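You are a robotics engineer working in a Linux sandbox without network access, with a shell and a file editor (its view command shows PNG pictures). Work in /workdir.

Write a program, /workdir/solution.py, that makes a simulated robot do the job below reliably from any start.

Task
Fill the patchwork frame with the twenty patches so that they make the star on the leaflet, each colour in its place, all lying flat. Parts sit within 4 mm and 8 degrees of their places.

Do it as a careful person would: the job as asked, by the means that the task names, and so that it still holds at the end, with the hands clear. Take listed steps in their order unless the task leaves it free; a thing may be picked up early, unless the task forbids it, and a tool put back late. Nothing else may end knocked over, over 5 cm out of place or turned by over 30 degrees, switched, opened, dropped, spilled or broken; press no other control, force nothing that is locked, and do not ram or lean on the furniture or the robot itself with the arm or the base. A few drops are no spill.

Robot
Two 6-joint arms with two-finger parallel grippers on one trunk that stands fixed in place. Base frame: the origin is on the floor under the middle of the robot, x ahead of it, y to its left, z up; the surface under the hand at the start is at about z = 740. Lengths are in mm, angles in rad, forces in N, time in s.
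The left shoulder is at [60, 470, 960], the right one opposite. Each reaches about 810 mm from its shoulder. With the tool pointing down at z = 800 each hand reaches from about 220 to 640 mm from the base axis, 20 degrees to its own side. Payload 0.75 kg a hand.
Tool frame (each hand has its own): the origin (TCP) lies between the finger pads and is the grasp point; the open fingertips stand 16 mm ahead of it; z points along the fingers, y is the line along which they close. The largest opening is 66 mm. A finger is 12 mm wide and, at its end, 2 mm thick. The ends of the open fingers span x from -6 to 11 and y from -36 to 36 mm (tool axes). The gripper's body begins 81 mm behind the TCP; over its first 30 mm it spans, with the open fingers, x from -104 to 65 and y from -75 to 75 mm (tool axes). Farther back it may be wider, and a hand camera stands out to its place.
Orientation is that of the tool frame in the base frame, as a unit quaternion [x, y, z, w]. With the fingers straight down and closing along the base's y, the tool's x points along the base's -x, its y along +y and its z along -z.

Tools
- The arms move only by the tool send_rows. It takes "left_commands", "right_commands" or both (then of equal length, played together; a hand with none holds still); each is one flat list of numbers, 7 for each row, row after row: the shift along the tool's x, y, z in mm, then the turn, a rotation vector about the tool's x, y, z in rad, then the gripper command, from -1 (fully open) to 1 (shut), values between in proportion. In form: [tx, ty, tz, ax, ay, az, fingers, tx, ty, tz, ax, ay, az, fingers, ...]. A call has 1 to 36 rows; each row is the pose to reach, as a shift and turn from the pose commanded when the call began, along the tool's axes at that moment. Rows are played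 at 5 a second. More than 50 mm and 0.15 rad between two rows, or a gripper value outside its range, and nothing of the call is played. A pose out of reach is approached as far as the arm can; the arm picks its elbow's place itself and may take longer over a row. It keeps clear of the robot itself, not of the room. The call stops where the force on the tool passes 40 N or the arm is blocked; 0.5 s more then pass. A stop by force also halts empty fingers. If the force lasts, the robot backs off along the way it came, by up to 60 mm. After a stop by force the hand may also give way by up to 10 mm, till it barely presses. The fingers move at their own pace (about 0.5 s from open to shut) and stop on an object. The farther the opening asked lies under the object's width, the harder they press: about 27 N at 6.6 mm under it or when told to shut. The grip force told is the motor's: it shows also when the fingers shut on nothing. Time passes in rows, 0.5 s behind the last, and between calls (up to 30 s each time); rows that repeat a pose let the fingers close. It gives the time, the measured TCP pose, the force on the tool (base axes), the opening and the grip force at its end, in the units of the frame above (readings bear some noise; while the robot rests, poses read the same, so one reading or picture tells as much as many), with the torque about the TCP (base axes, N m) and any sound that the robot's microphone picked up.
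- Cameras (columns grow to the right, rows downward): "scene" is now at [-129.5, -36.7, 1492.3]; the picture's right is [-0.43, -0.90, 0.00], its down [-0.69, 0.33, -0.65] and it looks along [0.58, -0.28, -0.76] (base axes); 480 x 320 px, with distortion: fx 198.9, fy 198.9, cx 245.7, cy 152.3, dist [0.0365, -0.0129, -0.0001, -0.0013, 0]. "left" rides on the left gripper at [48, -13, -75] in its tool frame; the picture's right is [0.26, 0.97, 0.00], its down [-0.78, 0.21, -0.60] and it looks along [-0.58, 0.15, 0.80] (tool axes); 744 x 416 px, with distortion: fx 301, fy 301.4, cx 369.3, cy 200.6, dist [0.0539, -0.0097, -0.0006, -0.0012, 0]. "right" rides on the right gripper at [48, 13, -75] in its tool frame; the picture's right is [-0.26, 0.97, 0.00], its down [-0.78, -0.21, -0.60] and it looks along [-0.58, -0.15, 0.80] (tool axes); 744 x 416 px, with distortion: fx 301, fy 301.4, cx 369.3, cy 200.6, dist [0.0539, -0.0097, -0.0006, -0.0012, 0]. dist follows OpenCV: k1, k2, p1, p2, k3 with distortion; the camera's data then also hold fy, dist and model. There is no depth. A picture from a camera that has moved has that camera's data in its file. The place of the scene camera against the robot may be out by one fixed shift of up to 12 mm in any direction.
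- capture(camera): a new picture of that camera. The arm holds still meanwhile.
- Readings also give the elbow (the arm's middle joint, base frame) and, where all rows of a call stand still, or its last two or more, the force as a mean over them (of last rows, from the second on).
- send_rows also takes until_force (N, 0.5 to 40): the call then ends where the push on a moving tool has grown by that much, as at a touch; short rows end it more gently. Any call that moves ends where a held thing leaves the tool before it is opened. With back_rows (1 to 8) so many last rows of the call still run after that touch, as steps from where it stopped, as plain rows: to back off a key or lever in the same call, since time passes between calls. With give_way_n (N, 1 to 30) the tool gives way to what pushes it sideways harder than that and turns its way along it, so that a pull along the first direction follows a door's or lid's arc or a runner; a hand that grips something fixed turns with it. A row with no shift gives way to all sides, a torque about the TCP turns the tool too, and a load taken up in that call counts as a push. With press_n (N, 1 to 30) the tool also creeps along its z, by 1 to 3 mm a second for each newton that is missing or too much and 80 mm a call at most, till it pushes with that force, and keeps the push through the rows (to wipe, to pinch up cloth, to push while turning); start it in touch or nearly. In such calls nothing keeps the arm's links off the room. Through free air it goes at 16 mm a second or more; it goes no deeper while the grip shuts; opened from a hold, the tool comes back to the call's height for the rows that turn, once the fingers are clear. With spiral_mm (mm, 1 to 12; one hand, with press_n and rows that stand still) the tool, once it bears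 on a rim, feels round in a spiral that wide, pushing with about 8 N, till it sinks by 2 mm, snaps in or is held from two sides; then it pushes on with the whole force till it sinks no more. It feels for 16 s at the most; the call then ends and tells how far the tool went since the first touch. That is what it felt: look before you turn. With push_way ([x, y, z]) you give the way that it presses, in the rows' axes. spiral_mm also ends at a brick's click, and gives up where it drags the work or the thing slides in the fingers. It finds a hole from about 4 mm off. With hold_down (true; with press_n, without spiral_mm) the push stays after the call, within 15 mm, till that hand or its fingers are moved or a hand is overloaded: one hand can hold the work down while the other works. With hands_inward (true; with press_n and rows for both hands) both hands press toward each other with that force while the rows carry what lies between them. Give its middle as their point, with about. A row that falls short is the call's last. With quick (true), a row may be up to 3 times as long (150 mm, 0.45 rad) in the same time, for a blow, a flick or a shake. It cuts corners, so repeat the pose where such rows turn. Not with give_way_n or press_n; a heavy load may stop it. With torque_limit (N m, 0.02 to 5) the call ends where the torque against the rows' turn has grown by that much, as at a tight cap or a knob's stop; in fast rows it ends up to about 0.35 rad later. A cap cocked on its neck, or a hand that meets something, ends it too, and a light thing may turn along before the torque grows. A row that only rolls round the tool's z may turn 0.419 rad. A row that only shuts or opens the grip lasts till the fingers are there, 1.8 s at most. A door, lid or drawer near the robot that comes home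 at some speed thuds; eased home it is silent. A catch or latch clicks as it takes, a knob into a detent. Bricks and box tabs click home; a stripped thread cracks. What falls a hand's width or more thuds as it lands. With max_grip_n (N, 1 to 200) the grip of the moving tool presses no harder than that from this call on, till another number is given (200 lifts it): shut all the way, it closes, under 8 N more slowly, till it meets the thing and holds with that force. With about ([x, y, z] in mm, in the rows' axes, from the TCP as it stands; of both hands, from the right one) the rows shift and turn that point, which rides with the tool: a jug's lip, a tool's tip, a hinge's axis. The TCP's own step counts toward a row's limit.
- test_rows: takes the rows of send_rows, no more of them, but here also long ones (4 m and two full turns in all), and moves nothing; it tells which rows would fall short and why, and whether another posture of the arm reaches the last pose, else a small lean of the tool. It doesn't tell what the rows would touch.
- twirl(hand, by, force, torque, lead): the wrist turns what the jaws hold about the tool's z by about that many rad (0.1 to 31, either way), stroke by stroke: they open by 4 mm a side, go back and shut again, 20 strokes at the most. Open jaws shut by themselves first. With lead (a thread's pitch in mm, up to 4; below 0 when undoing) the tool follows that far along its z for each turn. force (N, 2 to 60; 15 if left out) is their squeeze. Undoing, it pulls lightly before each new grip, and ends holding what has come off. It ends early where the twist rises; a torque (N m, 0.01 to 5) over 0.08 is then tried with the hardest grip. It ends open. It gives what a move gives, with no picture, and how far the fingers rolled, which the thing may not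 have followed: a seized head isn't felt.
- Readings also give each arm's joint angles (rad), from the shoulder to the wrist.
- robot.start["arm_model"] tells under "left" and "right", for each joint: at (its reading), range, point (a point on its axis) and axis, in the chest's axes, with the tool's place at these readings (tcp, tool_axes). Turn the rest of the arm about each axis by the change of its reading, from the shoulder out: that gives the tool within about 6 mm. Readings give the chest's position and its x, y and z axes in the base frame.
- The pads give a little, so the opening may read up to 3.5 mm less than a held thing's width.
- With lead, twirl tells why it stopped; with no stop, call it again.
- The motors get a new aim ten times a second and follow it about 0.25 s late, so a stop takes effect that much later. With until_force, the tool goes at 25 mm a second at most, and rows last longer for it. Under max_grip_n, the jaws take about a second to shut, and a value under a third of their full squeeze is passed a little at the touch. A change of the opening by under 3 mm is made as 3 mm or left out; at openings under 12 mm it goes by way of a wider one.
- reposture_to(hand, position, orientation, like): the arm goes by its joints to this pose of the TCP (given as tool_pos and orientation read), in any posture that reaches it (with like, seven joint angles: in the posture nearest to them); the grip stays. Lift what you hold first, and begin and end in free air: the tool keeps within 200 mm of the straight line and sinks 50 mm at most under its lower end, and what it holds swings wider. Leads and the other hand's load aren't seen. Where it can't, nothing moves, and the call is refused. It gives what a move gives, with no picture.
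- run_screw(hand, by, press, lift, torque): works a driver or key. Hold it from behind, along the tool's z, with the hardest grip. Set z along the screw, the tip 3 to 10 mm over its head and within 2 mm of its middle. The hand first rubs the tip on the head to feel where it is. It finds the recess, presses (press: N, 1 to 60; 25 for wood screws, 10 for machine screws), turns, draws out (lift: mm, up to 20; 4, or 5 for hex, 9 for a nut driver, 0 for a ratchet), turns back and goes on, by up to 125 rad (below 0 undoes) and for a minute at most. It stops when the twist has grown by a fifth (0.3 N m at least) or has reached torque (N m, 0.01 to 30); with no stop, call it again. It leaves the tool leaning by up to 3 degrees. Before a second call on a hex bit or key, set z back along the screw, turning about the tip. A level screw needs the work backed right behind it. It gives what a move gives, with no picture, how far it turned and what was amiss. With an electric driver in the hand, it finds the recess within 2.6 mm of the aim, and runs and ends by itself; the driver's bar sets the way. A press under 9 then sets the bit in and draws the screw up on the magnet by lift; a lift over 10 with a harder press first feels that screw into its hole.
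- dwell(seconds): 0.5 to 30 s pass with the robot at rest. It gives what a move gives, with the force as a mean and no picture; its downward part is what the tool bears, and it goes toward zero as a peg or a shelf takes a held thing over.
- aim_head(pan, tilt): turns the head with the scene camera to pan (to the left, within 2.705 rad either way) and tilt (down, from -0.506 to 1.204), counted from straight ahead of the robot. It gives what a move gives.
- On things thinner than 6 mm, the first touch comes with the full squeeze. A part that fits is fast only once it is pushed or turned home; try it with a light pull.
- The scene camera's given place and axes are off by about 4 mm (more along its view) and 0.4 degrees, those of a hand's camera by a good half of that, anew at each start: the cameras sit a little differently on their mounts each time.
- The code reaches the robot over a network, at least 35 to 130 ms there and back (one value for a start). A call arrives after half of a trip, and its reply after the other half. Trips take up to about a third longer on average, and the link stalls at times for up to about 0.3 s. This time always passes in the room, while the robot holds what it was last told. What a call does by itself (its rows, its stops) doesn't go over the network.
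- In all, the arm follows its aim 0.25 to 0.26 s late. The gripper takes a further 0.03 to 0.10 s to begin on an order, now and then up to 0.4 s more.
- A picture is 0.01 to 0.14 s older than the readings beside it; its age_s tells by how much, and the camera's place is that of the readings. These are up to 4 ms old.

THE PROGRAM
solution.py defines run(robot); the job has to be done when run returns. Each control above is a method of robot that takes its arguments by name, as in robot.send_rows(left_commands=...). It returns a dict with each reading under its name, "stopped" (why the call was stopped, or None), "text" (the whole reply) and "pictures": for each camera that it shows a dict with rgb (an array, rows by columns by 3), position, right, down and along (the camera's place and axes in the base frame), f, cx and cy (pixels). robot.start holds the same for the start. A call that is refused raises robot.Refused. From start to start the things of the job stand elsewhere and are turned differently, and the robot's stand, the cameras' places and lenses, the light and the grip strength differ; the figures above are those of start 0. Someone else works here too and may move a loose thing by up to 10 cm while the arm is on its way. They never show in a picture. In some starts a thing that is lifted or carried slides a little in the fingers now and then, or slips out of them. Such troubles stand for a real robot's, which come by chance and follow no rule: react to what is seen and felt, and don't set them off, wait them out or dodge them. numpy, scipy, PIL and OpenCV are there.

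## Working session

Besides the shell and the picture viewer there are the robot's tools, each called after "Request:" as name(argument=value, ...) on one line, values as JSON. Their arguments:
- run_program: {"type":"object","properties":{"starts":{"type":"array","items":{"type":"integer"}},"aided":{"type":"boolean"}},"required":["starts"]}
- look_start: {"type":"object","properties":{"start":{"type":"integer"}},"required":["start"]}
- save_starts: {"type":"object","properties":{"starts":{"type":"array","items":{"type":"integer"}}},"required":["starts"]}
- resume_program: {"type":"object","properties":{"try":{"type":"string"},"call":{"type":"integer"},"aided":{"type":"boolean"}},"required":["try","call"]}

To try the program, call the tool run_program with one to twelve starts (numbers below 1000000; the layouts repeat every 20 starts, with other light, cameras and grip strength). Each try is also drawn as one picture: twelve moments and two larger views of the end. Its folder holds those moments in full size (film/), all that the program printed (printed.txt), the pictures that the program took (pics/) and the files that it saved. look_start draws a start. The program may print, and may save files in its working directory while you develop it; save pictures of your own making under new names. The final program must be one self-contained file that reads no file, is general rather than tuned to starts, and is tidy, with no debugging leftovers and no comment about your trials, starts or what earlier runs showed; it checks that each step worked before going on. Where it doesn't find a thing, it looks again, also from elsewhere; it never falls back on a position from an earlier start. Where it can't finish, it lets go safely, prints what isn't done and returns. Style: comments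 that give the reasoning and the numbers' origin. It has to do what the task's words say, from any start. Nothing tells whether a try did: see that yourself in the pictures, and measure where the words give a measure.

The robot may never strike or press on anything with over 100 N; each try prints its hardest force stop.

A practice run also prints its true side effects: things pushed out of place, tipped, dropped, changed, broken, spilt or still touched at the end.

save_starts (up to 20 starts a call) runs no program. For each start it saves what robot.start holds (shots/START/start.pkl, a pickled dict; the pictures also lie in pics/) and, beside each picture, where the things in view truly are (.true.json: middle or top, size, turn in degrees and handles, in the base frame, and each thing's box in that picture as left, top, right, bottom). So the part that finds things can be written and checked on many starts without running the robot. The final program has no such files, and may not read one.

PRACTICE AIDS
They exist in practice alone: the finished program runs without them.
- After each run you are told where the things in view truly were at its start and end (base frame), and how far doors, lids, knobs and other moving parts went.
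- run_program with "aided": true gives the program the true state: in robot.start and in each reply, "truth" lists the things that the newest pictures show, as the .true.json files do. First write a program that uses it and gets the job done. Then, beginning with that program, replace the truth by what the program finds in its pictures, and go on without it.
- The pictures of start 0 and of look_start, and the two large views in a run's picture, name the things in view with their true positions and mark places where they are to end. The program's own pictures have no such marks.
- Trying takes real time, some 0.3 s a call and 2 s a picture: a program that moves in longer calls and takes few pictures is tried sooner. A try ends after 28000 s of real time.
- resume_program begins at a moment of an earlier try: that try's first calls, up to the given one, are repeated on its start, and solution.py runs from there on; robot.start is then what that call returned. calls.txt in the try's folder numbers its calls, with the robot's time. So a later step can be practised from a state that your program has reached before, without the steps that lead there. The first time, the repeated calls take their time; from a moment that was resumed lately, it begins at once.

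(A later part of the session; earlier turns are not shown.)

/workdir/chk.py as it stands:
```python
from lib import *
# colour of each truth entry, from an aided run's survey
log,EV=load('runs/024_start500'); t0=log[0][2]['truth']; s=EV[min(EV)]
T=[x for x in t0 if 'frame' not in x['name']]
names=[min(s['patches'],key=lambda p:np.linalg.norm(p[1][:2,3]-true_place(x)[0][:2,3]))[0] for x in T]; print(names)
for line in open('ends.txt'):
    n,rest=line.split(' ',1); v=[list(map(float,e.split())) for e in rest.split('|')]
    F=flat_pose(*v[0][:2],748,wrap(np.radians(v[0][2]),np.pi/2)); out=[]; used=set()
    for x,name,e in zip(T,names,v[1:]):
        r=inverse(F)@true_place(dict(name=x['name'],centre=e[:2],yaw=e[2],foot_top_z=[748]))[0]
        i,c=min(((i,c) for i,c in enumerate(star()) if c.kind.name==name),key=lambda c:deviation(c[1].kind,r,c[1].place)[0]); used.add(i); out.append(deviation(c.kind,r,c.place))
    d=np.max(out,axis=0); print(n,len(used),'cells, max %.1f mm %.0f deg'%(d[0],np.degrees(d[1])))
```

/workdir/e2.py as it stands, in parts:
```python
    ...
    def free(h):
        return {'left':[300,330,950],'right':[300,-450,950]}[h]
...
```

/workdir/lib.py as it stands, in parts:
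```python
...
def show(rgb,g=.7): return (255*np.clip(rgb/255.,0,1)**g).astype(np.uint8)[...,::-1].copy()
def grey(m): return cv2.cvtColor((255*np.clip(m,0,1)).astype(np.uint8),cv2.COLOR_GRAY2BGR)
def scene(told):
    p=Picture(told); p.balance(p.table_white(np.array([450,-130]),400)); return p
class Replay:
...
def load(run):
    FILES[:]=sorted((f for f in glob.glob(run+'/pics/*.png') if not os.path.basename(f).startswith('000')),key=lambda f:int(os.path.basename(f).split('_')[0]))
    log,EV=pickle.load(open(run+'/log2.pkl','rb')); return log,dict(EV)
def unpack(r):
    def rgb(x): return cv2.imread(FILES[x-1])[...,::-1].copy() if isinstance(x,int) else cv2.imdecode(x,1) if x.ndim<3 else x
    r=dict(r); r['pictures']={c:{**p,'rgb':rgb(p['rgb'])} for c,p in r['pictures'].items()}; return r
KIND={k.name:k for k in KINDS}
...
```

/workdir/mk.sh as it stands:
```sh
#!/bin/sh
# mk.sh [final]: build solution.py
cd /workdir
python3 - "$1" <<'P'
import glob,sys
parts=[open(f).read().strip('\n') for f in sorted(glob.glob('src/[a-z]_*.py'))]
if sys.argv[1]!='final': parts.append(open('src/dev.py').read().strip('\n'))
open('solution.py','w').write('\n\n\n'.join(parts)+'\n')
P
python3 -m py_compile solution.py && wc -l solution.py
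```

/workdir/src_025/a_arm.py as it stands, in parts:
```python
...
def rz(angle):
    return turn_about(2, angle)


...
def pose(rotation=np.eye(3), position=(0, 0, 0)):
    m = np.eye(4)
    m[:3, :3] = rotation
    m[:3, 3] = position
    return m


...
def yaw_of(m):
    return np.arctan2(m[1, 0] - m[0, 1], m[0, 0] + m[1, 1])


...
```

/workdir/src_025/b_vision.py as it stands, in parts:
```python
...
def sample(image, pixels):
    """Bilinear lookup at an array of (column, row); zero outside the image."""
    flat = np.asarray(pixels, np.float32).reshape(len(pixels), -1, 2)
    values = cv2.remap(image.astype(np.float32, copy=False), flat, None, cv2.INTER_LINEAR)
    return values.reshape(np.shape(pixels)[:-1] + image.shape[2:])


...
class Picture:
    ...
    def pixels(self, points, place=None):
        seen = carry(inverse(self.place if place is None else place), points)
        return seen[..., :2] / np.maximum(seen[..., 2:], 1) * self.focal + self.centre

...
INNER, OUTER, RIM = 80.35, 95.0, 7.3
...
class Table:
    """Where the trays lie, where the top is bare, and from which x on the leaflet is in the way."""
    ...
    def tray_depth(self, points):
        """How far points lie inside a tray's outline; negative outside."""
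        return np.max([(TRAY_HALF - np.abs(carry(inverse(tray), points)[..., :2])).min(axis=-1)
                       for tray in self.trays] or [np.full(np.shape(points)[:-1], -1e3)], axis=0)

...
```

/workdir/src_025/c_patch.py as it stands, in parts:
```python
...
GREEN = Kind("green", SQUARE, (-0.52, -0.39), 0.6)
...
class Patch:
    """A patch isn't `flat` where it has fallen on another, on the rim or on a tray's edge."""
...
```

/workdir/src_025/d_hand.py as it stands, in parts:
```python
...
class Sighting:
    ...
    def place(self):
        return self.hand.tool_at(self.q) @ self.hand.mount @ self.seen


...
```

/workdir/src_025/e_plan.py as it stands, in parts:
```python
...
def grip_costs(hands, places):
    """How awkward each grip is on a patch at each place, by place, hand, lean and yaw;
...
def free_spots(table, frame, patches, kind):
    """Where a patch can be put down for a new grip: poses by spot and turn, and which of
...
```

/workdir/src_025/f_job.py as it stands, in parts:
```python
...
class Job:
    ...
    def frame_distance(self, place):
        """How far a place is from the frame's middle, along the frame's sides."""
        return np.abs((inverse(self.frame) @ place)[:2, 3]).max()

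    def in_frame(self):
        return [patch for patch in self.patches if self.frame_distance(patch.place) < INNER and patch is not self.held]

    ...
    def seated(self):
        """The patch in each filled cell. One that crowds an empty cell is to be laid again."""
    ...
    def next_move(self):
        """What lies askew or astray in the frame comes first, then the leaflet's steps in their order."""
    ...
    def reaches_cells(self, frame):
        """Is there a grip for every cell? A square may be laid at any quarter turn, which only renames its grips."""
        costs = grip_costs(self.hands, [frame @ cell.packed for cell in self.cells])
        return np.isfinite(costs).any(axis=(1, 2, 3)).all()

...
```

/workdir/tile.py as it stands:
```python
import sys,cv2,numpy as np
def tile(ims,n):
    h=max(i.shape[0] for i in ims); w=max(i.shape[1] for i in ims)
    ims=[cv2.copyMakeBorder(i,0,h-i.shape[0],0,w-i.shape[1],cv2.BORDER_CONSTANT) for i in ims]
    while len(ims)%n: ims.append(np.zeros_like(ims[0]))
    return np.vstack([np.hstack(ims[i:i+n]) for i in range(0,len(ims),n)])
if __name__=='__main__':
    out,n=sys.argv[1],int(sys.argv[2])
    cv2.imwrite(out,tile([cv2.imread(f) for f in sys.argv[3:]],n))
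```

Request:
run_program(starts=[724,725,726,727,728,729,730,731], aided=false)

```text
start 724: the program ran to its end; ended at 1206 s after 587 calls; force stops 0; side effects: none; picture: runs/026_start724/film.png
truly, at the start (base frame, mm): patchwork frame middle [495.0, -140.0, 748.0], turned -88.0 degrees; square patch middle [496.0, -349.0, 755.0], turned -125.0 degrees; large triangle patch middle [568.0, -448.0, 755.0], turned -88.0 degrees; small triangle patch middle [355.0, -401.0, 755.0], turned -81.0 degrees; small triangle patch middle [328.0, 184.0, 755.0], turned -176.0 degrees; square patch middle [349.0, -323.0, 755.0], turned -179.0 degrees; square patch middle [478.0, 184.0, 755.0], turned 89.0 degrees; large triangle patch middle [564.0, -332.0, 755.0], turned -94.0 degrees; small triangle patch middle [394.0, 97.0, 755.0], turned 30.0 degrees; small triangle patch middle [432.0, -470.0, 755.0], turned -1.0 degrees; square patch middle [401.0, 33.0, 755.0], turned 173.0 degrees; square patch middle [404.0, 185.0, 755.0], turned -89.0 degrees; large triangle patch middle [541.0, 49.0, 755.0], turned -95.0 degrees; small triangle patch middle [421.0, -323.0, 755.0], turned -172.0 degrees; square patch middle [355.0, -475.0, 755.0], turned -85.0 degrees; square patch middle [631.0, 169.0, 751.0], turned 107.0 degrees
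truly, at the end (base frame, mm): patchwork frame middle [495.0, -140.0, 748.0], turned -88.0 degrees; square patch middle [432.0, -82.0, 759.0], turned -88.0 degrees; large triangle patch middle [434.0, -142.0, 759.0], turned 92.0 degrees; small triangle patch middle [519.0, -199.0, 759.0], turned -177.0 degrees; small triangle patch middle [513.0, -78.0, 759.0], turned 92.0 degrees; square patch middle [473.0, -120.0, 759.0], turned -87.0 degrees; square patch middle [558.0, -198.0, 759.0], turned 3.0 degrees; large triangle patch middle [497.0, -201.0, 759.0], turned -178.0 degrees; small triangle patch middle [554.0, -115.0, 759.0], turned -88.0 degrees; small triangle patch middle [434.0, -122.0, 759.0], turned -177.0 degrees; square patch middle [514.0, -118.0, 759.0], turned 91.0 degrees; square patch middle [437.0, -203.0, 759.0], turned 93.0 degrees; large triangle patch middle [556.0, -137.0, 759.0], turned -88.0 degrees; small triangle patch middle [470.0, -80.0, 759.0], turned 2.0 degrees; small triangle patch middle [476.0, -200.0, 759.0], turned -87.0 degrees; square patch middle [517.0, -158.0, 759.0], turned -177.0 degrees
The star is complete.

start 725: the program ran to its end; ended at 328 s after 135 calls; force stops 0; side effects: none; picture: runs/026_start725/film.png
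truly, at the start (base frame, mm): patchwork frame middle [419.0, -53.0, 748.0], turned -89.0 degrees; square patch middle [492.0, -219.0, 755.0], turned -178.0 degrees; large triangle patch middle [558.0, -353.0, 755.0], turned -91.0 degrees; small triangle patch middle [394.0, -289.0, 755.0], turned 175.0 degrees; small triangle patch middle [319.0, 298.0, 755.0], turned -177.0 degrees; square patch middle [344.0, -219.0, 755.0], turned 178.0 degrees; square patch middle [469.0, 294.0, 755.0], turned 87.0 degrees; large triangle patch middle [577.0, -248.0, 755.0], turned 132.0 degrees; small triangle patch middle [457.0, 223.0, 755.0], turned 53.0 degrees; small triangle patch middle [420.0, -369.0, 755.0], turned -3.0 degrees; square patch middle [324.0, 207.0, 755.0], turned 22.0 degrees; square patch middle [395.0, 297.0, 755.0], turned -90.0 degrees; large triangle patch middle [529.0, 157.0, 755.0], turned -96.0 degrees; small triangle patch middle [416.0, -221.0, 755.0], turned -174.0 degrees; small triangle patch middle [494.0, -369.0, 755.0], turned 5.0 degrees; square patch middle [344.0, -371.0, 755.0], turned -87.0 degrees
truly, at the end (base frame, mm): patchwork frame middle [419.0, -53.0, 748.0], turned -89.0 degrees; square patch middle [360.0, -114.0, 759.0], turned 1.0 degrees; large triangle patch middle [558.0, -353.0, 755.0], turned -91.0 degrees; small triangle patch middle [394.0, -289.0, 755.0], turned 175.0 degrees; small triangle patch middle [319.0, 298.0, 755.0], turned -177.0 degrees; square patch middle [344.0, -219.0, 755.0], turned 178.0 degrees; square patch middle [469.0, 294.0, 755.0], turned 87.0 degrees; large triangle patch middle [577.0, -248.0, 755.0], turned 132.0 degrees; small triangle patch middle [457.0, 223.0, 755.0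], turned 53.0 degrees; small triangle patch middle [420.0, -369.0, 755.0], turned -3.0 degrees; square patch middle [324.0, 207.0, 755.0], turned 22.0 degrees; square patch middle [479.0, 9.0, 759.0], turned 1.0 degrees; large triangle patch middle [529.0, 157.0, 755.0], turned -96.0 degrees; small triangle patch middle [416.0, -221.0, 755.0], turned -174.0 degrees; small triangle patch middle [494.0, -369.0, 755.0], turned 5.0 degrees; square patch middle [344.0, -371.0, 755.0], turned -87.0 degrees
Not done: a green patch or its cell is out of reach. Patches not in place: 1 green, 4 cream, 4 pink, 4 blue, 2 yellow, 2 red.

start 726: the program ran to its end; ended at 1445 s after 686 calls; force stops 0; side effects: none; picture: runs/026_start726/film.png
truly, at the start (base frame, mm): patchwork frame middle [483.0, -136.0, 748.0], turned -90.0 degrees; square patch middle [507.0, -335.0, 755.0], turned 178.0 degrees; large triangle patch middle [557.0, -495.0, 755.0], turned -108.0 degrees; small triangle patch middle [356.0, -402.0, 755.0], turned -88.0 degrees; small triangle patch middle [337.0, 194.0, 755.0], turned -179.0 degrees; square patch middle [359.0, -324.0, 755.0], turned 174.0 degrees; square patch middle [487.0, 185.0, 755.0], turned 86.0 degrees; large triangle patch middle [571.0, -357.0, 755.0], turned -100.0 degrees; small triangle patch middle [331.0, 122.0, 755.0], turned 86.0 degrees; small triangle patch middle [424.0, -479.0, 755.0], turned -7.0 degrees; square patch middle [401.0, 39.0, 755.0], turned 170.0 degrees; square patch middle [413.0, 190.0, 755.0], turned -92.0 degrees; large triangle patch middle [542.0, 46.0, 755.0], turned -98.0 degrees; small triangle patch middle [420.0, -334.0, 755.0], turned -63.0 degrees; small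 triangle patch middle [498.0, -484.0, 755.0], turned 1.0 degrees; square patch middle [348.0, -475.0, 755.0], turned -91.0 degrees
truly, at the end (base frame, mm): patchwork frame middle [485.0, -136.0, 748.0], turned -90.0 degrees; square patch middle [425.0, -75.0, 759.0], turned -90.0 degrees; large triangle patch middle [485.0, -197.0, 759.0], turned 180.0 degrees; small triangle patch middle [506.0, -195.0, 759.0], turned -180.0 degrees; small triangle patch middle [507.0, -75.0, 759.0], turned 90.0 degrees; square patch middle [466.0, -115.0, 759.0], turned -90.0 degrees; square patch middle [545.0, -196.0, 759.0], turned 0.0 degrees; large triangle patch middle [424.0, -135.0, 759.0], turned 90.0 degrees; small triangle patch middle [545.0, -114.0, 759.0], turned -92.0 degrees; small triangle patch middle [463.0, -195.0, 759.0], turned -91.0 degrees; square patch middle [467.0, -155.0, 759.0], turned 90.0 degrees; square patch middle [424.0, -196.0, 759.0], turned 90.0 degrees; large triangle patch middle [546.0, -136.0, 759.0], turned -90.0 degrees; small triangle patch middle [464.0, -75.0, 759.0], turned 1.0 degrees; small triangle patch middle [425.0, -113.0, 759.0], turned -180.0 degrees; square patch middle [507.0, -154.0, 759.0], turned -179.0 degrees
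The star is complete.

start 727: the program ran to its end; ended at 1079 s after 564 calls; force stops 0; side effects: none; picture: runs/026_start727/film.png
truly, at the start (base frame, mm): patchwork frame middle [516.0, -243.0, 748.0], turned 96.0 degrees; square patch middle [498.0, -434.0, 755.0], turned -94.0 degrees; large triangle patch middle [558.0, -553.0, 755.0], turned -91.0 degrees; small triangle patch middle [346.0, -497.0, 755.0], turned -83.0 degrees; small triangle patch middle [318.0, 86.0, 755.0], turned -175.0 degrees; square patch middle [325.0, -399.0, 755.0], turned -18.0 degrees; square patch middle [468.0, 86.0, 755.0], turned 89.0 degrees; large triangle patch middle [568.0, -450.0, 755.0], turned 101.0 degrees; small triangle patch middle [467.0, 2.0, 755.0], turned -148.0 degrees; small triangle patch middle [420.0, -569.0, 755.0], turned -3.0 degrees; square patch middle [383.0, -59.0, 755.0], turned -77.0 degrees; square patch middle [394.0, 88.0, 755.0], turned -88.0 degrees; large triangle patch middle [532.0, -49.0, 755.0], turned -95.0 degrees; small triangle patch middle [438.0, -403.0, 755.0], turned 24.0 degrees; small triangle patch middle [479.0, -555.0, 755.0], turned 156.0 degrees; square patch middle [344.0, -571.0, 755.0], turned -87.0 degrees
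truly, at the end (base frame, mm): patchwork frame middle [517.0, -243.0, 748.0], turned 96.0 degrees; square patch middle [450.0, -189.0, 759.0], turned -84.0 degrees; large triangle patch middle [456.0, -250.0, 759.0], turned 96.0 degrees; small triangle patch middle [544.0, -301.0, 759.0], turned -174.0 degrees; small triangle patch middle [502.0, -304.0, 759.0], turned -81.0 degrees; square patch middle [539.0, -262.0, 759.0], turned -84.0 degrees; square patch middle [582.0, -297.0, 759.0], turned -174.0 degrees; large triangle patch middle [511.0, -182.0, 759.0], turned 6.0 degrees; small triangle patch middle [459.0, -271.0, 759.0], turned 96.0 degrees; small triangle patch middle [455.0, -228.0, 759.0], turned -174.0 degrees; square patch middle [535.0, -221.0, 759.0], turned -84.0 degrees; square patch middle [462.0, -309.0, 759.0], turned 96.0 degrees; large triangle patch middle [524.0, -303.0, 759.0], turned -174.0 degrees; small triangle patch middle [574.0, -215.0, 759.0], turned -85.0 degrees; small triangle patch middle [533.0, -183.0, 759.0], turned 96.0 degrees; square patch middle [494.0, -225.0, 759.0], turned 7.0 degrees
The star is complete.

start 728: the program ran to its end; ended at 985 s after 477 calls; force stops 0; side effects: none; picture: runs/026_start728/film.png
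truly, at the start (base frame, mm): patchwork frame middle [352.0, -90.0, 748.0], turned 88.0 degrees; square patch middle [456.0, -268.0, 755.0], turned -177.0 degrees; large triangle patch middle [470.0, -414.0, 755.0], turned 65.0 degrees; small triangle patch middle [312.0, -349.0, 755.0], turned -82.0 degrees; small triangle patch middle [307.0, 239.0, 755.0], turned -177.0 degrees; square patch middle [308.0, -271.0, 755.0], turned 180.0 degrees; square patch middle [457.0, 236.0, 755.0], turned 88.0 degrees; large triangle patch middle [522.0, -285.0, 755.0], turned -95.0 degrees; small triangle patch middle [304.0, 168.0, 755.0], turned 89.0 degrees; small triangle patch middle [387.0, -420.0, 755.0], turned -2.0 degrees; square patch middle [377.0, 87.0, 755.0], turned 172.0 degrees; square patch middle [383.0, 239.0, 755.0], turned -90.0 degrees; large triangle patch middle [518.0, 100.0, 755.0], turned -96.0 degrees; small triangle patch middle [380.0, -272.0, 755.0], turned -173.0 degrees; small triangle patch middle [456.0, -328.0, 755.0], turned 113.0 degrees; square patch middle [540.0, -374.0, 755.0], turned 61.0 degrees
truly, at the end (base frame, mm): patchwork frame middle [352.0, -88.0, 748.0], turned 88.0 degrees; square patch middle [411.0, -150.0, 759.0], turned 88.0 degrees; large triangle patch middle [355.0, -27.0, 759.0], turned -2.0 degrees; small triangle patch middle [372.0, -148.0, 759.0], turned 178.0 degrees; small triangle patch middle [329.0, -146.0, 759.0], turned -92.0 degrees; square patch middle [373.0, -110.0, 759.0], turned 88.0 degrees; square patch middle [293.0, -26.0, 759.0], turned 88.0 degrees; large triangle patch middle [413.0, -88.0, 759.0], turned -92.0 degrees; small triangle patch middle [333.0, -28.0, 759.0], turned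 -2.0 degrees; small triangle patch middle [377.0, -28.0, 759.0], turned 88.0 degrees; square patch middle [333.0, -107.0, 759.0], turned -92.0 degrees; square patch middle [291.0, -146.0, 759.0], turned -2.0 degrees; large triangle patch middle [350.0, -149.0, 759.0], turned 178.0 degrees; small triangle patch middle [413.0, -68.0, 759.0], turned -92.0 degrees; small triangle patch middle [411.0, -111.0, 759.0], turned -2.0 degrees; square patch middle [332.0, -66.0, 759.0], turned 88.0 degrees
The star is complete.

start 729: the program ran to its end; ended at 998 s after 492 calls; force stops 0; side effects: none; picture: runs/026_start729/film.png
truly, at the start (base frame, mm): patchwork frame middle [421.0, -37.0, 748.0], turned -86.0 degrees; square patch middle [444.0, -221.0, 755.0], turned 179.0 degrees; large triangle patch middle [454.0, -301.0, 755.0], turned 22.0 degrees; small triangle patch middle [295.0, -291.0, 755.0], turned -86.0 degrees; small triangle patch middle [292.0, 289.0, 755.0], turned -174.0 degrees; square patch middle [286.0, -218.0, 755.0], turned 23.0 degrees; square patch middle [442.0, 291.0, 755.0], turned 90.0 degrees; large triangle patch middle [517.0, -219.0, 755.0], turned 178.0 degrees; small triangle patch middle [292.0, 217.0, 755.0], turned 91.0 degrees; small triangle patch middle [365.0, -367.0, 755.0], turned -6.0 degrees; square patch middle [381.0, 117.0, 755.0], turned -171.0 degrees; square patch middle [368.0, 291.0, 755.0], turned -87.0 degrees; large triangle patch middle [508.0, 157.0, 755.0], turned -94.0 degrees; small triangle patch middle [369.0, -219.0, 755.0], turned -177.0 degrees; small triangle patch middle [438.0, -370.0, 755.0], turned 2.0 degrees; square patch middle [289.0, -365.0, 755.0],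 turned -90.0 degrees
truly, at the end (base frame, mm): patchwork frame middle [421.0, -37.0, 748.0], turned -85.0 degrees; square patch middle [365.0, -102.0, 759.0], turned 4.0 degrees; large triangle patch middle [426.0, -98.0, 759.0], turned -175.0 degrees; small triangle patch middle [479.0, -12.0, 759.0], turned -85.0 degrees; small triangle patch middle [483.0, -54.0, 759.0], turned 4.0 degrees; square patch middle [399.0, -19.0, 759.0], turned -175.0 degrees; square patch middle [486.0, -93.0, 759.0], turned 4.0 degrees; large triangle patch middle [360.0, -42.0, 759.0], turned 95.0 degrees; small triangle patch middle [395.0, 21.0, 759.0], turned 5.0 degrees; small triangle patch middle [404.0, -100.0, 759.0], turned -86.0 degrees; square patch middle [440.0, -15.0, 759.0], turned -85.0 degrees; square patch middle [476.0, 28.0, 759.0], turned 5.0 degrees; large triangle patch middle [416.0, 24.0, 759.0], turned 4.0 degrees; small triangle patch middle [364.0, -64.0, 759.0], turned 93.0 degrees; small triangle patch middle [360.0, -21.0, 759.0], turned -175.0 degrees; square patch middle [444.0, -56.0, 759.0], turned -176.0 degrees
The star is complete.

start 730: the program ran to its end; ended at 1141 s after 574 calls; force stops 0; side effects: none; picture: runs/026_start730/film.png
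truly, at the start (base frame, mm): patchwork frame middle [363.0, -206.0, 748.0], turned -90.0 degrees; square patch middle [442.0, -369.0, 755.0], turned -178.0 degrees; large triangle patch middle [508.0, -503.0, 755.0], turned -91.0 degrees; small triangle patch middle [350.0, -460.0, 755.0], turned -56.0 degrees; small triangle patch middle [292.0, 139.0, 755.0], turned -174.0 degrees; square patch middle [294.0, -369.0, 755.0], turned 178.0 degrees; square patch middle [442.0, 141.0, 755.0], turned 90.0 degrees; large triangle patch middle [506.0, -401.0, 755.0], turned 91.0 degrees; small triangle patch middle [298.0, 50.0, 755.0], turned -9.0 degrees; small triangle patch middle [370.0, -519.0, 755.0], turned -3.0 degrees; square patch middle [317.0, -30.0, 755.0], turned 148.0 degrees; square patch middle [368.0, 141.0, 755.0], turned -87.0 degrees; large triangle patch middle [508.0, 7.0, 755.0], turned -94.0 degrees; small triangle patch middle [366.0, -371.0, 755.0], turned -174.0 degrees; small triangle patch middle [444.0, -519.0, 755.0], turned 5.0 degrees; square patch middle [277.0, -466.0, 755.0], turned -58.0 degrees
truly, at the end (base frame, mm): patchwork frame middle [364.0, -205.0, 748.0], turned -90.0 degrees; square patch middle [424.0, -144.0, 759.0], turned -180.0 degrees; large triangle patch middle [425.0, -205.0, 759.0], turned -90.0 degrees; small triangle patch middle [304.0, -226.0, 759.0], turned 90.0 degrees; small triangle patch middle [343.0, -265.0, 759.0], turned -90.0 degrees; square patch middle [343.0, -184.0, 759.0], turned 180.0 degrees; square patch middle [424.0, -265.0, 759.0], turned 0.0 degrees; large triangle patch middle [365.0, -144.0, 759.0], turned 0.0 degrees; small triangle patch middle [425.0, -183.0, 759.0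], turned -90.0 degrees; small triangle patch middle [386.0, -144.0, 759.0], turned 90.0 degrees; square patch middle [385.0, -184.0, 759.0], turned 90.0 degrees; square patch middle [304.0, -265.0, 759.0], turned 90.0 degrees; large triangle patch middle [303.0, -205.0, 759.0], turned 90.0 degrees; small triangle patch middle [385.0, -264.0, 759.0], turned 180.0 degrees; small triangle patch middle [424.0, -226.0, 759.0], turned 1.0 degrees; square patch middle [384.0, -225.0, 759.0], turned 0.0 degrees
The star is complete.

start 731: the program ran to its end; ended at 1372 s after 655 calls; force stops 0; side effects: none; picture: runs/026_start731/film.png
truly, at the start (base frame, mm): patchwork frame middle [521.0, -140.0, 748.0], turned 76.0 degrees; square patch middle [548.0, -339.0, 755.0], turned -179.0 degrees; large triangle patch middle [607.0, -502.0, 755.0], turned 171.0 degrees; small triangle patch middle [402.0, -415.0, 755.0], turned -84.0 degrees; small triangle patch middle [387.0, 191.0, 755.0], turned -175.0 degrees; square patch middle [414.0, -345.0, 755.0], turned -171.0 degrees; square patch middle [537.0, 193.0, 755.0], turned 90.0 degrees; large triangle patch middle [639.0, -358.0, 755.0], turned 118.0 degrees; small triangle patch middle [386.0, 120.0, 755.0], turned 91.0 degrees; small triangle patch middle [475.0, -488.0, 755.0], turned -4.0 degrees; square patch middle [523.0, 117.0, 755.0], turned 84.0 degrees; square patch middle [463.0, 193.0, 755.0], turned -88.0 degrees; large triangle patch middle [602.0, 59.0, 755.0], turned -94.0 degrees; small triangle patch middle [473.0, -340.0, 755.0], turned -175.0 degrees; small triangle patch middle [533.0, -434.0, 755.0], turned 165.0 degrees; square patch middle [380.0, -500.0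, 755.0], turned 139.0 degrees
truly, at the end (base frame, mm): patchwork frame middle [438.0, -135.0, 748.0], turned 78.0 degrees; square patch middle [393.0, -64.0, 759.0], turned -101.0 degrees; large triangle patch middle [498.0, -148.0, 759.0], turned -102.0 degrees; small triangle patch middle [448.0, -198.0, 759.0], turned 169.0 degrees; small triangle patch middle [473.0, -81.0, 759.0], turned 79.0 degrees; square patch middle [424.0, -111.0, 759.0], turned -103.0 degrees; square patch middle [510.0, -88.0, 759.0], turned 78.0 degrees; large triangle patch middle [380.0, -122.0, 759.0], turned 79.0 degrees; small triangle patch middle [503.0, -126.0, 759.0], turned -102.0 degrees; small triangle patch middle [385.0, -102.0, 759.0], turned 169.0 degrees; square patch middle [416.0, -151.0, 759.0], turned -102.0 degrees; square patch middle [485.0, -207.0, 759.0], turned 168.0 degrees; large triangle patch middle [427.0, -195.0, 759.0], turned 168.0 degrees; small triangle patch middle [431.0, -72.0, 759.0], turned -11.0 degrees; small triangle patch middle [494.0, -169.0, 759.0], turned -12.0 degrees; square patch middle [455.0, -160.0, 759.0], turned -12.0 degrees
The star is complete.
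```

```bash
cd /workdir; ./mk.sh; cat >> ends.txt <<'E'
724 495 -140 -88|432 -82 -88|434 -142 92|519 -199 -177|513 -78 92|473 -120 -87|558 -198 3|497 -201 -178|554 -115 -88|434 -122 -177|514 -118 91|437 -203 93|556 -137 -88|470 -80 2|476 -200 -87|517 -158 -177
726 485 -136 -90|425 -75 -90|485 -197 180|506 -195 -180|507 -75 90|466 -115 -90|545 -196 0|424 -135 90|545 -114 -92|463 -195 -91|467 -155 90|424 -196 90|546 -136 -90|464 -75 1|425 -113 -180|507 -154 -179
727 517 -243 96|450 -189 -84|456 -250 96|544 -301 -174|502 -304 -81|539 -262 -84|582 -297 -174|511 -182 6|459 -271 96|455 -228 -174|535 -221 -84|462 -309 96|524 -303 -174|574 -215 -85|533 -183 96|494 -225 7
728 352 -88 88|411 -150 88|355 -27 -2|372 -148 178|329 -146 -92|373 -110 88|293 -26 88|413 -88 -92|333 -28 -2|377 -28 88|333 -107 -92|291 -146 -2|350 -149 178|413 -68 -92|411 -111 -2|332 -66 88
729 421 -37 -85|365 -102 4|426 -98 -175|479 -12 -85|483 -54 4|399 -19 -175|486 -93 4|360 -42 95|395 21 5|404 -100 -86|440 -15 -85|476 28 5|416 24 4|364 -64 93|360 -21 -175|444 -56 -176
730 364 -205 -90|424 -144 -180|425 -205 -90|304 -226 90|343 -265 -90|343 -184 180|424 -265 0|365 -144 0|425 -183 -90|386 -144 90|385 -184 90|304 -265 90|303 -205 90|385 -264 180|424 -226 1|384 -225 0
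731 438 -135 78|393 -64 -101|498 -148 -102|448 -198 169|473 -81 79|424 -111 -103|510 -88 78|380 -122 79|503 -126 -102|385 -102 169|416 -151 -102|485 -207 168|427 -195 168|431 -72 -11|494 -169 -12|455 -160 -12
E
export OMP_NUM_THREADS=1 OPENBLAS_NUM_THREADS=1; python3 chk.py | tail -7
```

```text
2120 solution.py
724 15 cells, max 2.6 mm 1 deg
726 15 cells, max 2.8 mm 2 deg
727 15 cells, max 1.8 mm 3 deg
728 15 cells, max 2.6 mm 0 deg
729 15 cells, max 2.5 mm 2 deg
730 15 cells, max 2.2 mm 1 deg
731 15 cells, max 3.0 mm 1 deg
```

View /workdir/runs/026_start725/film.png

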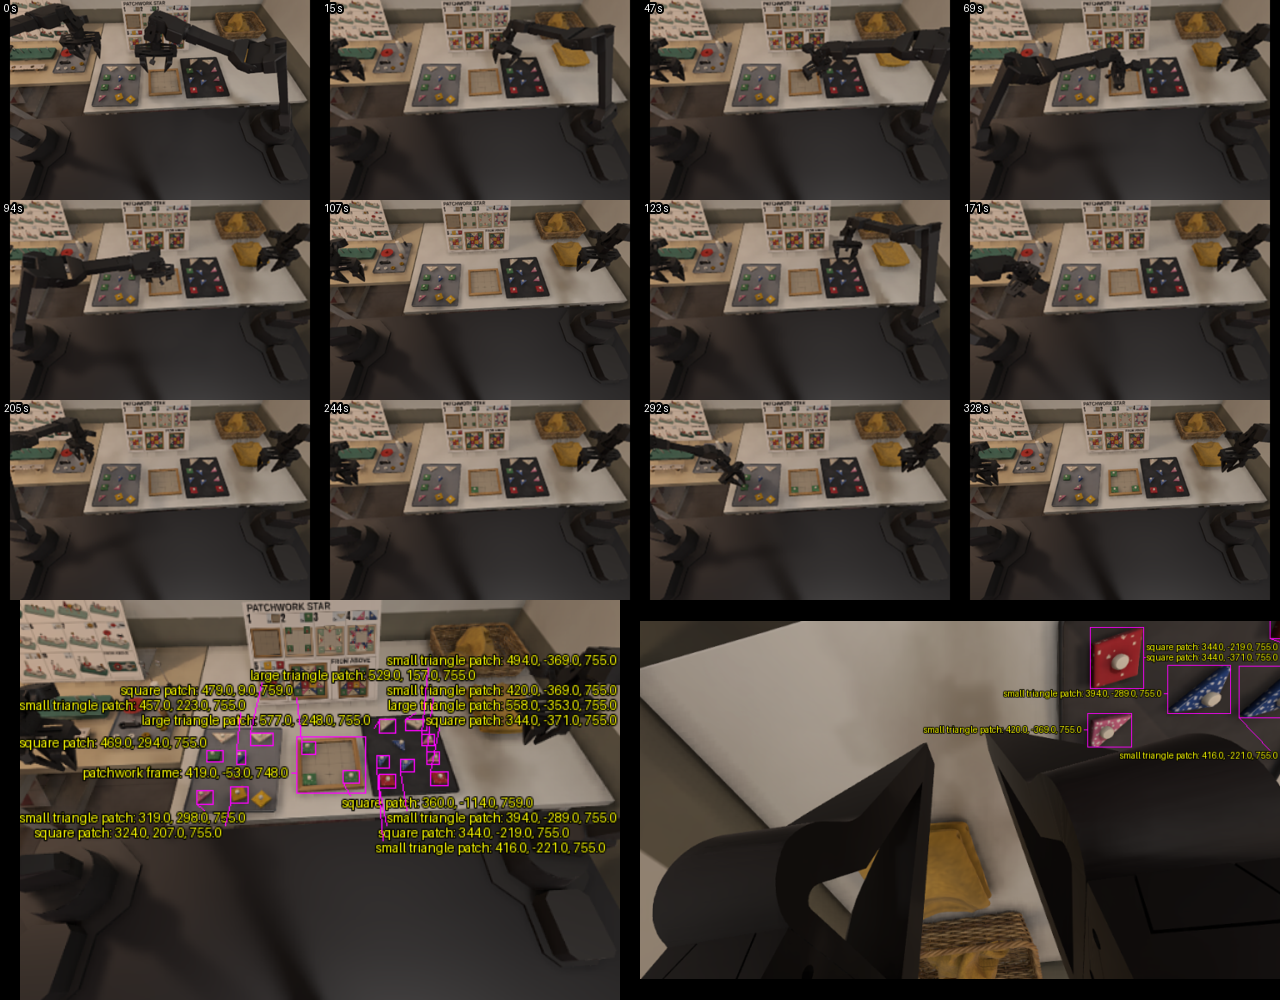

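Request:
run_program(starts=[725], aided=true)

```text
start 725: the program ran to its end; ended at 335 s after 141 calls; force stops 0; side effects: none; picture: runs/027_start725/film.png
truly, at the start (base frame, mm): patchwork frame middle [419.0, -53.0, 748.0], turned -89.0 degrees; square patch middle [492.0, -219.0, 755.0], turned -178.0 degrees; large triangle patch middle [558.0, -353.0, 755.0], turned -91.0 degrees; small triangle patch middle [394.0, -289.0, 755.0], turned 175.0 degrees; small triangle patch middle [319.0, 298.0, 755.0], turned -177.0 degrees; square patch middle [344.0, -219.0, 755.0], turned 178.0 degrees; square patch middle [469.0, 294.0, 755.0], turned 87.0 degrees; large triangle patch middle [577.0, -248.0, 755.0], turned 132.0 degrees; small triangle patch middle [457.0, 223.0, 755.0], turned 53.0 degrees; small triangle patch middle [420.0, -369.0, 755.0], turned -3.0 degrees; square patch middle [324.0, 207.0, 755.0], turned 22.0 degrees; square patch middle [395.0, 297.0, 755.0], turned -90.0 degrees; large triangle patch middle [529.0, 157.0, 755.0], turned -96.0 degrees; small triangle patch middle [416.0, -221.0, 755.0], turned -174.0 degrees; small triangle patch middle [494.0, -369.0, 755.0], turned 5.0 degrees; square patch middle [344.0, -371.0, 755.0], turned -87.0 degrees
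truly, at the end (base frame, mm): patchwork frame middle [419.0, -53.0, 748.0], turned -89.0 degrees; square patch middle [359.0, -114.0, 759.0], turned 1.0 degrees; large triangle patch middle [558.0, -353.0, 755.0], turned -91.0 degrees; small triangle patch middle [394.0, -289.0, 755.0], turned 175.0 degrees; small triangle patch middle [319.0, 298.0, 755.0], turned -177.0 degrees; square patch middle [344.0, -219.0, 755.0], turned 178.0 degrees; square patch middle [469.0, 294.0, 755.0], turned 87.0 degrees; large triangle patch middle [577.0, -248.0, 755.0], turned 132.0 degrees; small triangle patch middle [457.0, 223.0, 755.0], turned 53.0 degrees; small triangle patch middle [420.0, -369.0, 755.0], turned -3.0 degrees; square patch middle [324.0, 207.0, 755.0], turned 22.0 degrees; square patch middle [479.0, 9.0, 759.0], turned 1.0 degrees; large triangle patch middle [529.0, 157.0, 755.0], turned -96.0 degrees; small triangle patch middle [416.0, -221.0, 755.0], turned -174.0 degrees; small triangle patch middle [494.0, -369.0, 755.0], turned 5.0 degrees; square patch middle [344.0, -371.0, 755.0], turned -87.0 degrees
Not done: a green patch or its cell is out of reach. Patches not in place: 1 green, 4 cream, 4 pink, 4 blue, 2 yellow, 2 red.
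```

```bash
cd /workdir && export OMP_NUM_THREADS=1 OPENBLAS_NUM_THREADS=1; grep -E "survey|MOVE|!!|note|HUNT" runs/027_start725/dev.txt | cut -c1-170; cat > t65.py <<'E'
from lib import *
log,EV=load(sys.argv[1]); s=EV[min(EV)]; T=s['table']
print('trays',[np.round(np.r_[t[:2,3],np.degrees(yaw_of(t))]) for t in T['trays']])
print('fence',[(int(y),int(f)) for y,f in zip(T['grid'][0,:,1],T['fence'])][40::16])
print([(n,int(p[0,3]),int(p[1,3])) for n,p in s['patches'] if n=='green'])
i=[i for i,(n,k,r) in enumerate(log) if n=='capture' and k['camera']=='scene'][-1]
p=scene(unpack(log[i][2])['pictures']['scene']); px=p.pixels(T['grid']); c=sample(p.colour,px); w=sample(p.redness-p.blueness,px); l=sample(p.light,px)
im=show(c*200); m=grey(((w>.12)&(l>.3))*1.)
for k,f in enumerate(T['fence']): im[int((f-100)/5),k]=m[int((f-100)/5),k]=(0,0,255)
cv2.imwrite('v/a.png',cv2.resize(np.hstack([im[::-1,::-1],m[::-1,::-1]]),None,fx=2,fy=2,interpolation=cv2.INTER_NEAREST))
E
python3 t65.py runs/027_start725
```

```text
  77   210 survey [425.7 -55.5 747.3   0.2] [4, 4, 4, 4, 2, 2] [-26.6  -6.7  -0.1  57.8 -14.4  18. ] [  4.1  -6.9  -6.5 -39.8 -54.1  -6.7]
  77   210 == MOVE left green [471.4 138.9 744.   79.9] -> cell 5 [364.8   5.  747.3  90.2] grip -0 lean -0 cost 0.0
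  97   243 == MOVE right green [ 497.4 -222.4  744.     1.6] -> cell 10 [ 365.  -116.5  747.1 -179.8] grip -0 lean -0 cost 0.0
 116   279 == MOVE left green [405.8 295.3 744.   -0.5] -> cell 0 [486.3   5.6 747.2  90.1] grip 60 lean 20 cost 1.3
 139   325 !! next_move Impossible('a green patch or its cell is out of reach')
trays [array([ 465., -300.,    0.]), array([445., 225.,  -4.])]
fence [(-700, 780), (-620, 780), (-540, 780), (-460, 780), (-380, 709), (-300, 709), (-220, 710), (-140, 710), (-60, 710), (20, 710), (100, 710), (180, 710), (260, 710), (340, 780), (420, 780), (500, 780), (580, 780), (660, 780)]
[('green', 471, 138), ('green', 497, -222), ('green', 405, 295), ('green', 480, 291)]
```

View /workdir/v/a.png

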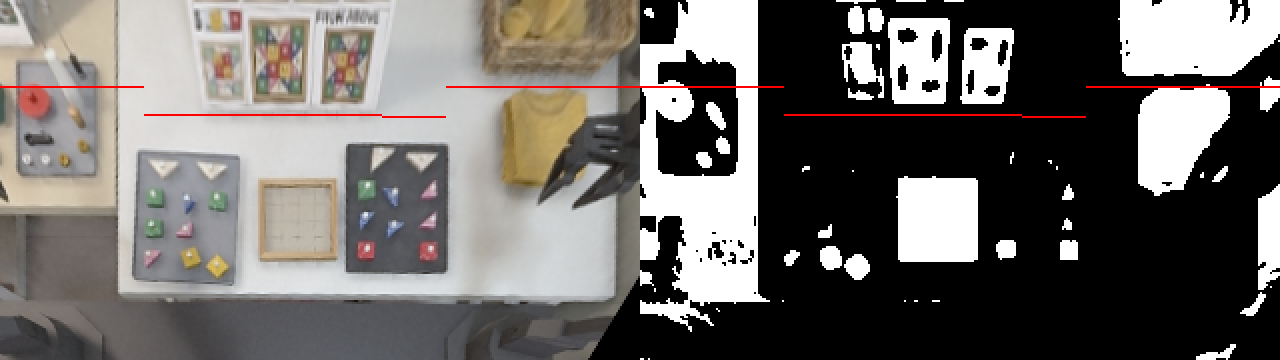

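```bash
cd /workdir && export OMP_NUM_THREADS=1 OPENBLAS_NUM_THREADS=1; cat >> lib.py <<'E'
def job_at(log,EV,i=None):
    """a Job in the state of snapshot i"""
    s=EV[max(EV) if i is None else i]; j=Job(Replay(log[0][2])); T=Table.__new__(Table); T.__dict__.update(EV[min(EV)]['table']); j.table=T
    for h in j.hands: h.offset,h.mount,w,h.stand=s['cal'][h.side]; h.whites=[w]; h.calibrated=True; h.table=T
    j.frame=s['frame']; j.floor=j.frame[2,3]; j.patches=[Patch(KIND[n],p) for n,p in s['patches']]; return j
E
cat > t66.py <<'E'
from lib import *
log,EV=load('runs/027_start725'); j=job_at(log,EV); p=[p for p in j.patches if p.kind is GREEN and p not in j.in_frame()][0]; c=j.cells[15]
fin=grip_costs(j.hands,[j.frame@c.packed@pose(rz(t)) for t in np.arange(4)*np.pi/2]); print('finish',fin.min(axis=(0,2,3)),'start',grip_costs(j.hands,[p.place]).min(axis=(0,2,3)))
others=[o for o in j.patches if o is not p]; spots,free=free_spots(j.table,j.frame,others,GREEN); print(spots.shape,free.sum())
cs=grip_costs(j.hands,spots[:,0]).min(axis=(2,3))
print([(int(s[0,0,3]),int(s[0,1,3]),'RL'[0]*int(np.isfinite(k[0]))+'L'*int(np.isfinite(k[1]))) for s,f,k in zip(spots,free,cs) if f.any() and -200<s[0,1,3]<200])
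T=j.table; d=T.tray_depth(T.grid); fr=((d>8)|((d<-4)&T.bare))&~T.taken
i=[i for i,(n,k,r) in enumerate(log) if n=='capture' and k['camera']=='scene'][-1]
q=scene(unpack(log[i][2])['pictures']['scene']); l=sample(q.light,q.pixels(T.grid))
cv2.imwrite('v/a.png',cv2.resize(np.hstack([grey(fr*1.)[::-1,::-1],grey((l-.5)*1.5)[::-1,::-1]]),None,fx=2,fy=2,interpolation=cv2.INTER_NEAREST))
E
python3 t66.py
```

```text
finish [ 0. inf] start [inf  0.]
(109, 48, 4, 4) 1500
[(390, 160, 'L'), (410, 160, 'L'), (430, 160, 'L'), (450, 160, 'L'), (470, 160, 'L'), (570, 40, 'L'), (590, -120, 'R'), (590, -100, 'R'), (590, -80, 'R'), (590, -60, 'R'), (590, -40, 'R'), (590, -20, 'R'), (590, 0, ''), (590, 20, 'L'), (590, 40, 'L')]
```

View /workdir/v/a.png

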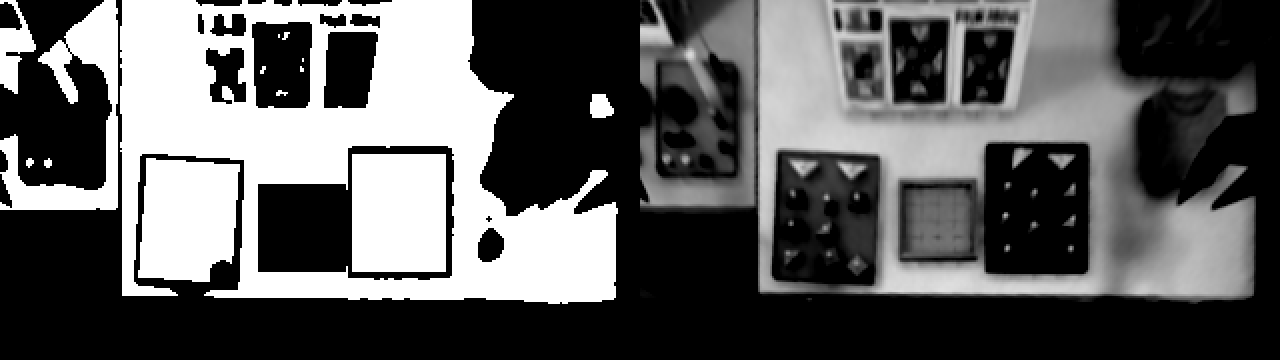

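```bash
cd /workdir && export OMP_NUM_THREADS=1 OPENBLAS_NUM_THREADS=1; nproc
cat > psim.py <<'E'
# planner-only simulation: psim.py tag spread n
from lib import *
import multiprocessing as mp
cv2.setNumThreads(1)
def one(a):
    run,seed,spread=a; log,EV=load(run); j=job_at(log,EV,min(EV)); rng=np.random.default_rng(seed); d=rng.uniform(-spread,spread,2)
    if len(j.patches)<20: return run,seed,d,'few',0,0,0
    for h in j.hands: h.stand=pose(position=(*-d,0))@h.stand
    if not j.reaches_cells(j.frame): return run,seed,d,'shift',0,0,0
    inside=0; worst=0
    for n in range(60):
        try: m=j.next_move()
        except Impossible as e:
            st=[p for p in j.patches if p not in j.seated().values() and not np.isfinite(grip_costs(j.hands,[p.place])).any()]
            return run,seed,d,('far ' if st else 'DEAD ')+str(e).split()[1],n,inside,worst
        if m is None: return run,seed,d,'ok',n,inside,worst
        m.patch.place=m.place.copy(); inside+=(not m.cell) and j.frame_distance(m.place)<INNER; worst=max(worst,m.cost)
    return run,seed,d,'LOOP',n,inside,worst
if __name__=='__main__':
    runs=[r for r in sorted(glob.glob('runs/02[1-47]_*'))]; spread=float(sys.argv[2]); N=int(sys.argv[3])
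    t=time.time(); R=mp.Pool(int(os.environ.get('P',4))).map(one,[(runs[k%len(runs)],k,spread) for k in range(N)],1); pickle.dump(R,open('/tmp/psim_%s.pkl'%sys.argv[1],'wb'))
    import collections; print(collections.Counter(r[3].split()[0] for r in R),'moves %.2f'%np.mean([r[4] for r in R if r[3]=='ok']),'in frame %.2f'%np.mean([r[5] for r in R if r[3]=='ok']),'%.0f s'%(time.time()-t))
    for r in R:
        if r[3][:4] in('DEAD','LOOP'): print(r[0][5:],r[1],r[2].round(),*r[3:5])
E
P=$(nproc) timeout 570 python3 psim.py base 15 98
```

```text
1
```

```bash
cd /workdir && export OMP_NUM_THREADS=1 OPENBLAS_NUM_THREADS=1; pkill -f psim.py; cat > t67.py <<'E'
import cProfile,pstats,psim
pr=cProfile.Profile(); pr.enable(); print(psim.one(('runs/024_start502',1,15))); pr.disable(); pstats.Stats(pr).sort_stats('cumtime').print_stats(14)
E
python3 t67.py | grep -vE '^$' | cut -c1-130 | sed 's#/workdir/##' | head -22
```

```text
('runs/024_start502', 1, array([ 0.35, 13.51]), 'ok', 24, np.int64(0), np.float32(4.9683657))
         913884 function calls (913870 primitive calls) in 4.740 seconds
   Ordered by: cumulative time
   List reduced from 347 to 14 due to restriction <14>
   ncalls  tottime  percall  cumtime  percall filename:lineno(function)
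        1    0.000    0.000    4.740    4.740 psim.py:5(one)
       25    0.002    0.000    4.640    0.186 src/f_job.py:319(next_move)
       71    0.020    0.000    4.366    0.061 src/f_job.py:296(best_move)
      159    0.079    0.000    3.486    0.022 src/e_plan.py:82(grip_costs)
        8    0.104    0.013    2.710    0.339 src/e_plan.py:137(spot_costs)
      636    0.047    0.000    2.358    0.004 src/a_arm.py:207(within_reach)
      636    0.108    0.000    1.649    0.003 src/a_arm.py:216(body_room)
      954    0.623    0.001    0.959    0.001 src/a_arm.py:190(solve)
      640    0.446    0.001    0.922    0.001 src/a_arm.py:178(forward)
     1113    0.890    0.001    0.892    0.001 src/a_arm.py:136(hand_corners)
    63972    0.826    0.000    0.877    0.000 src/a_arm.py:30(turn_about)
    11269    0.663    0.000    0.663    0.000 {method 'reduce' of 'numpy.ufunc' objects}
      319    0.006    0.000    0.569    0.002 src/f_job.py:267(way_in)
      319    0.141    0.000    0.540    0.002 src/e_plan.py:45(widest_way_in)
```

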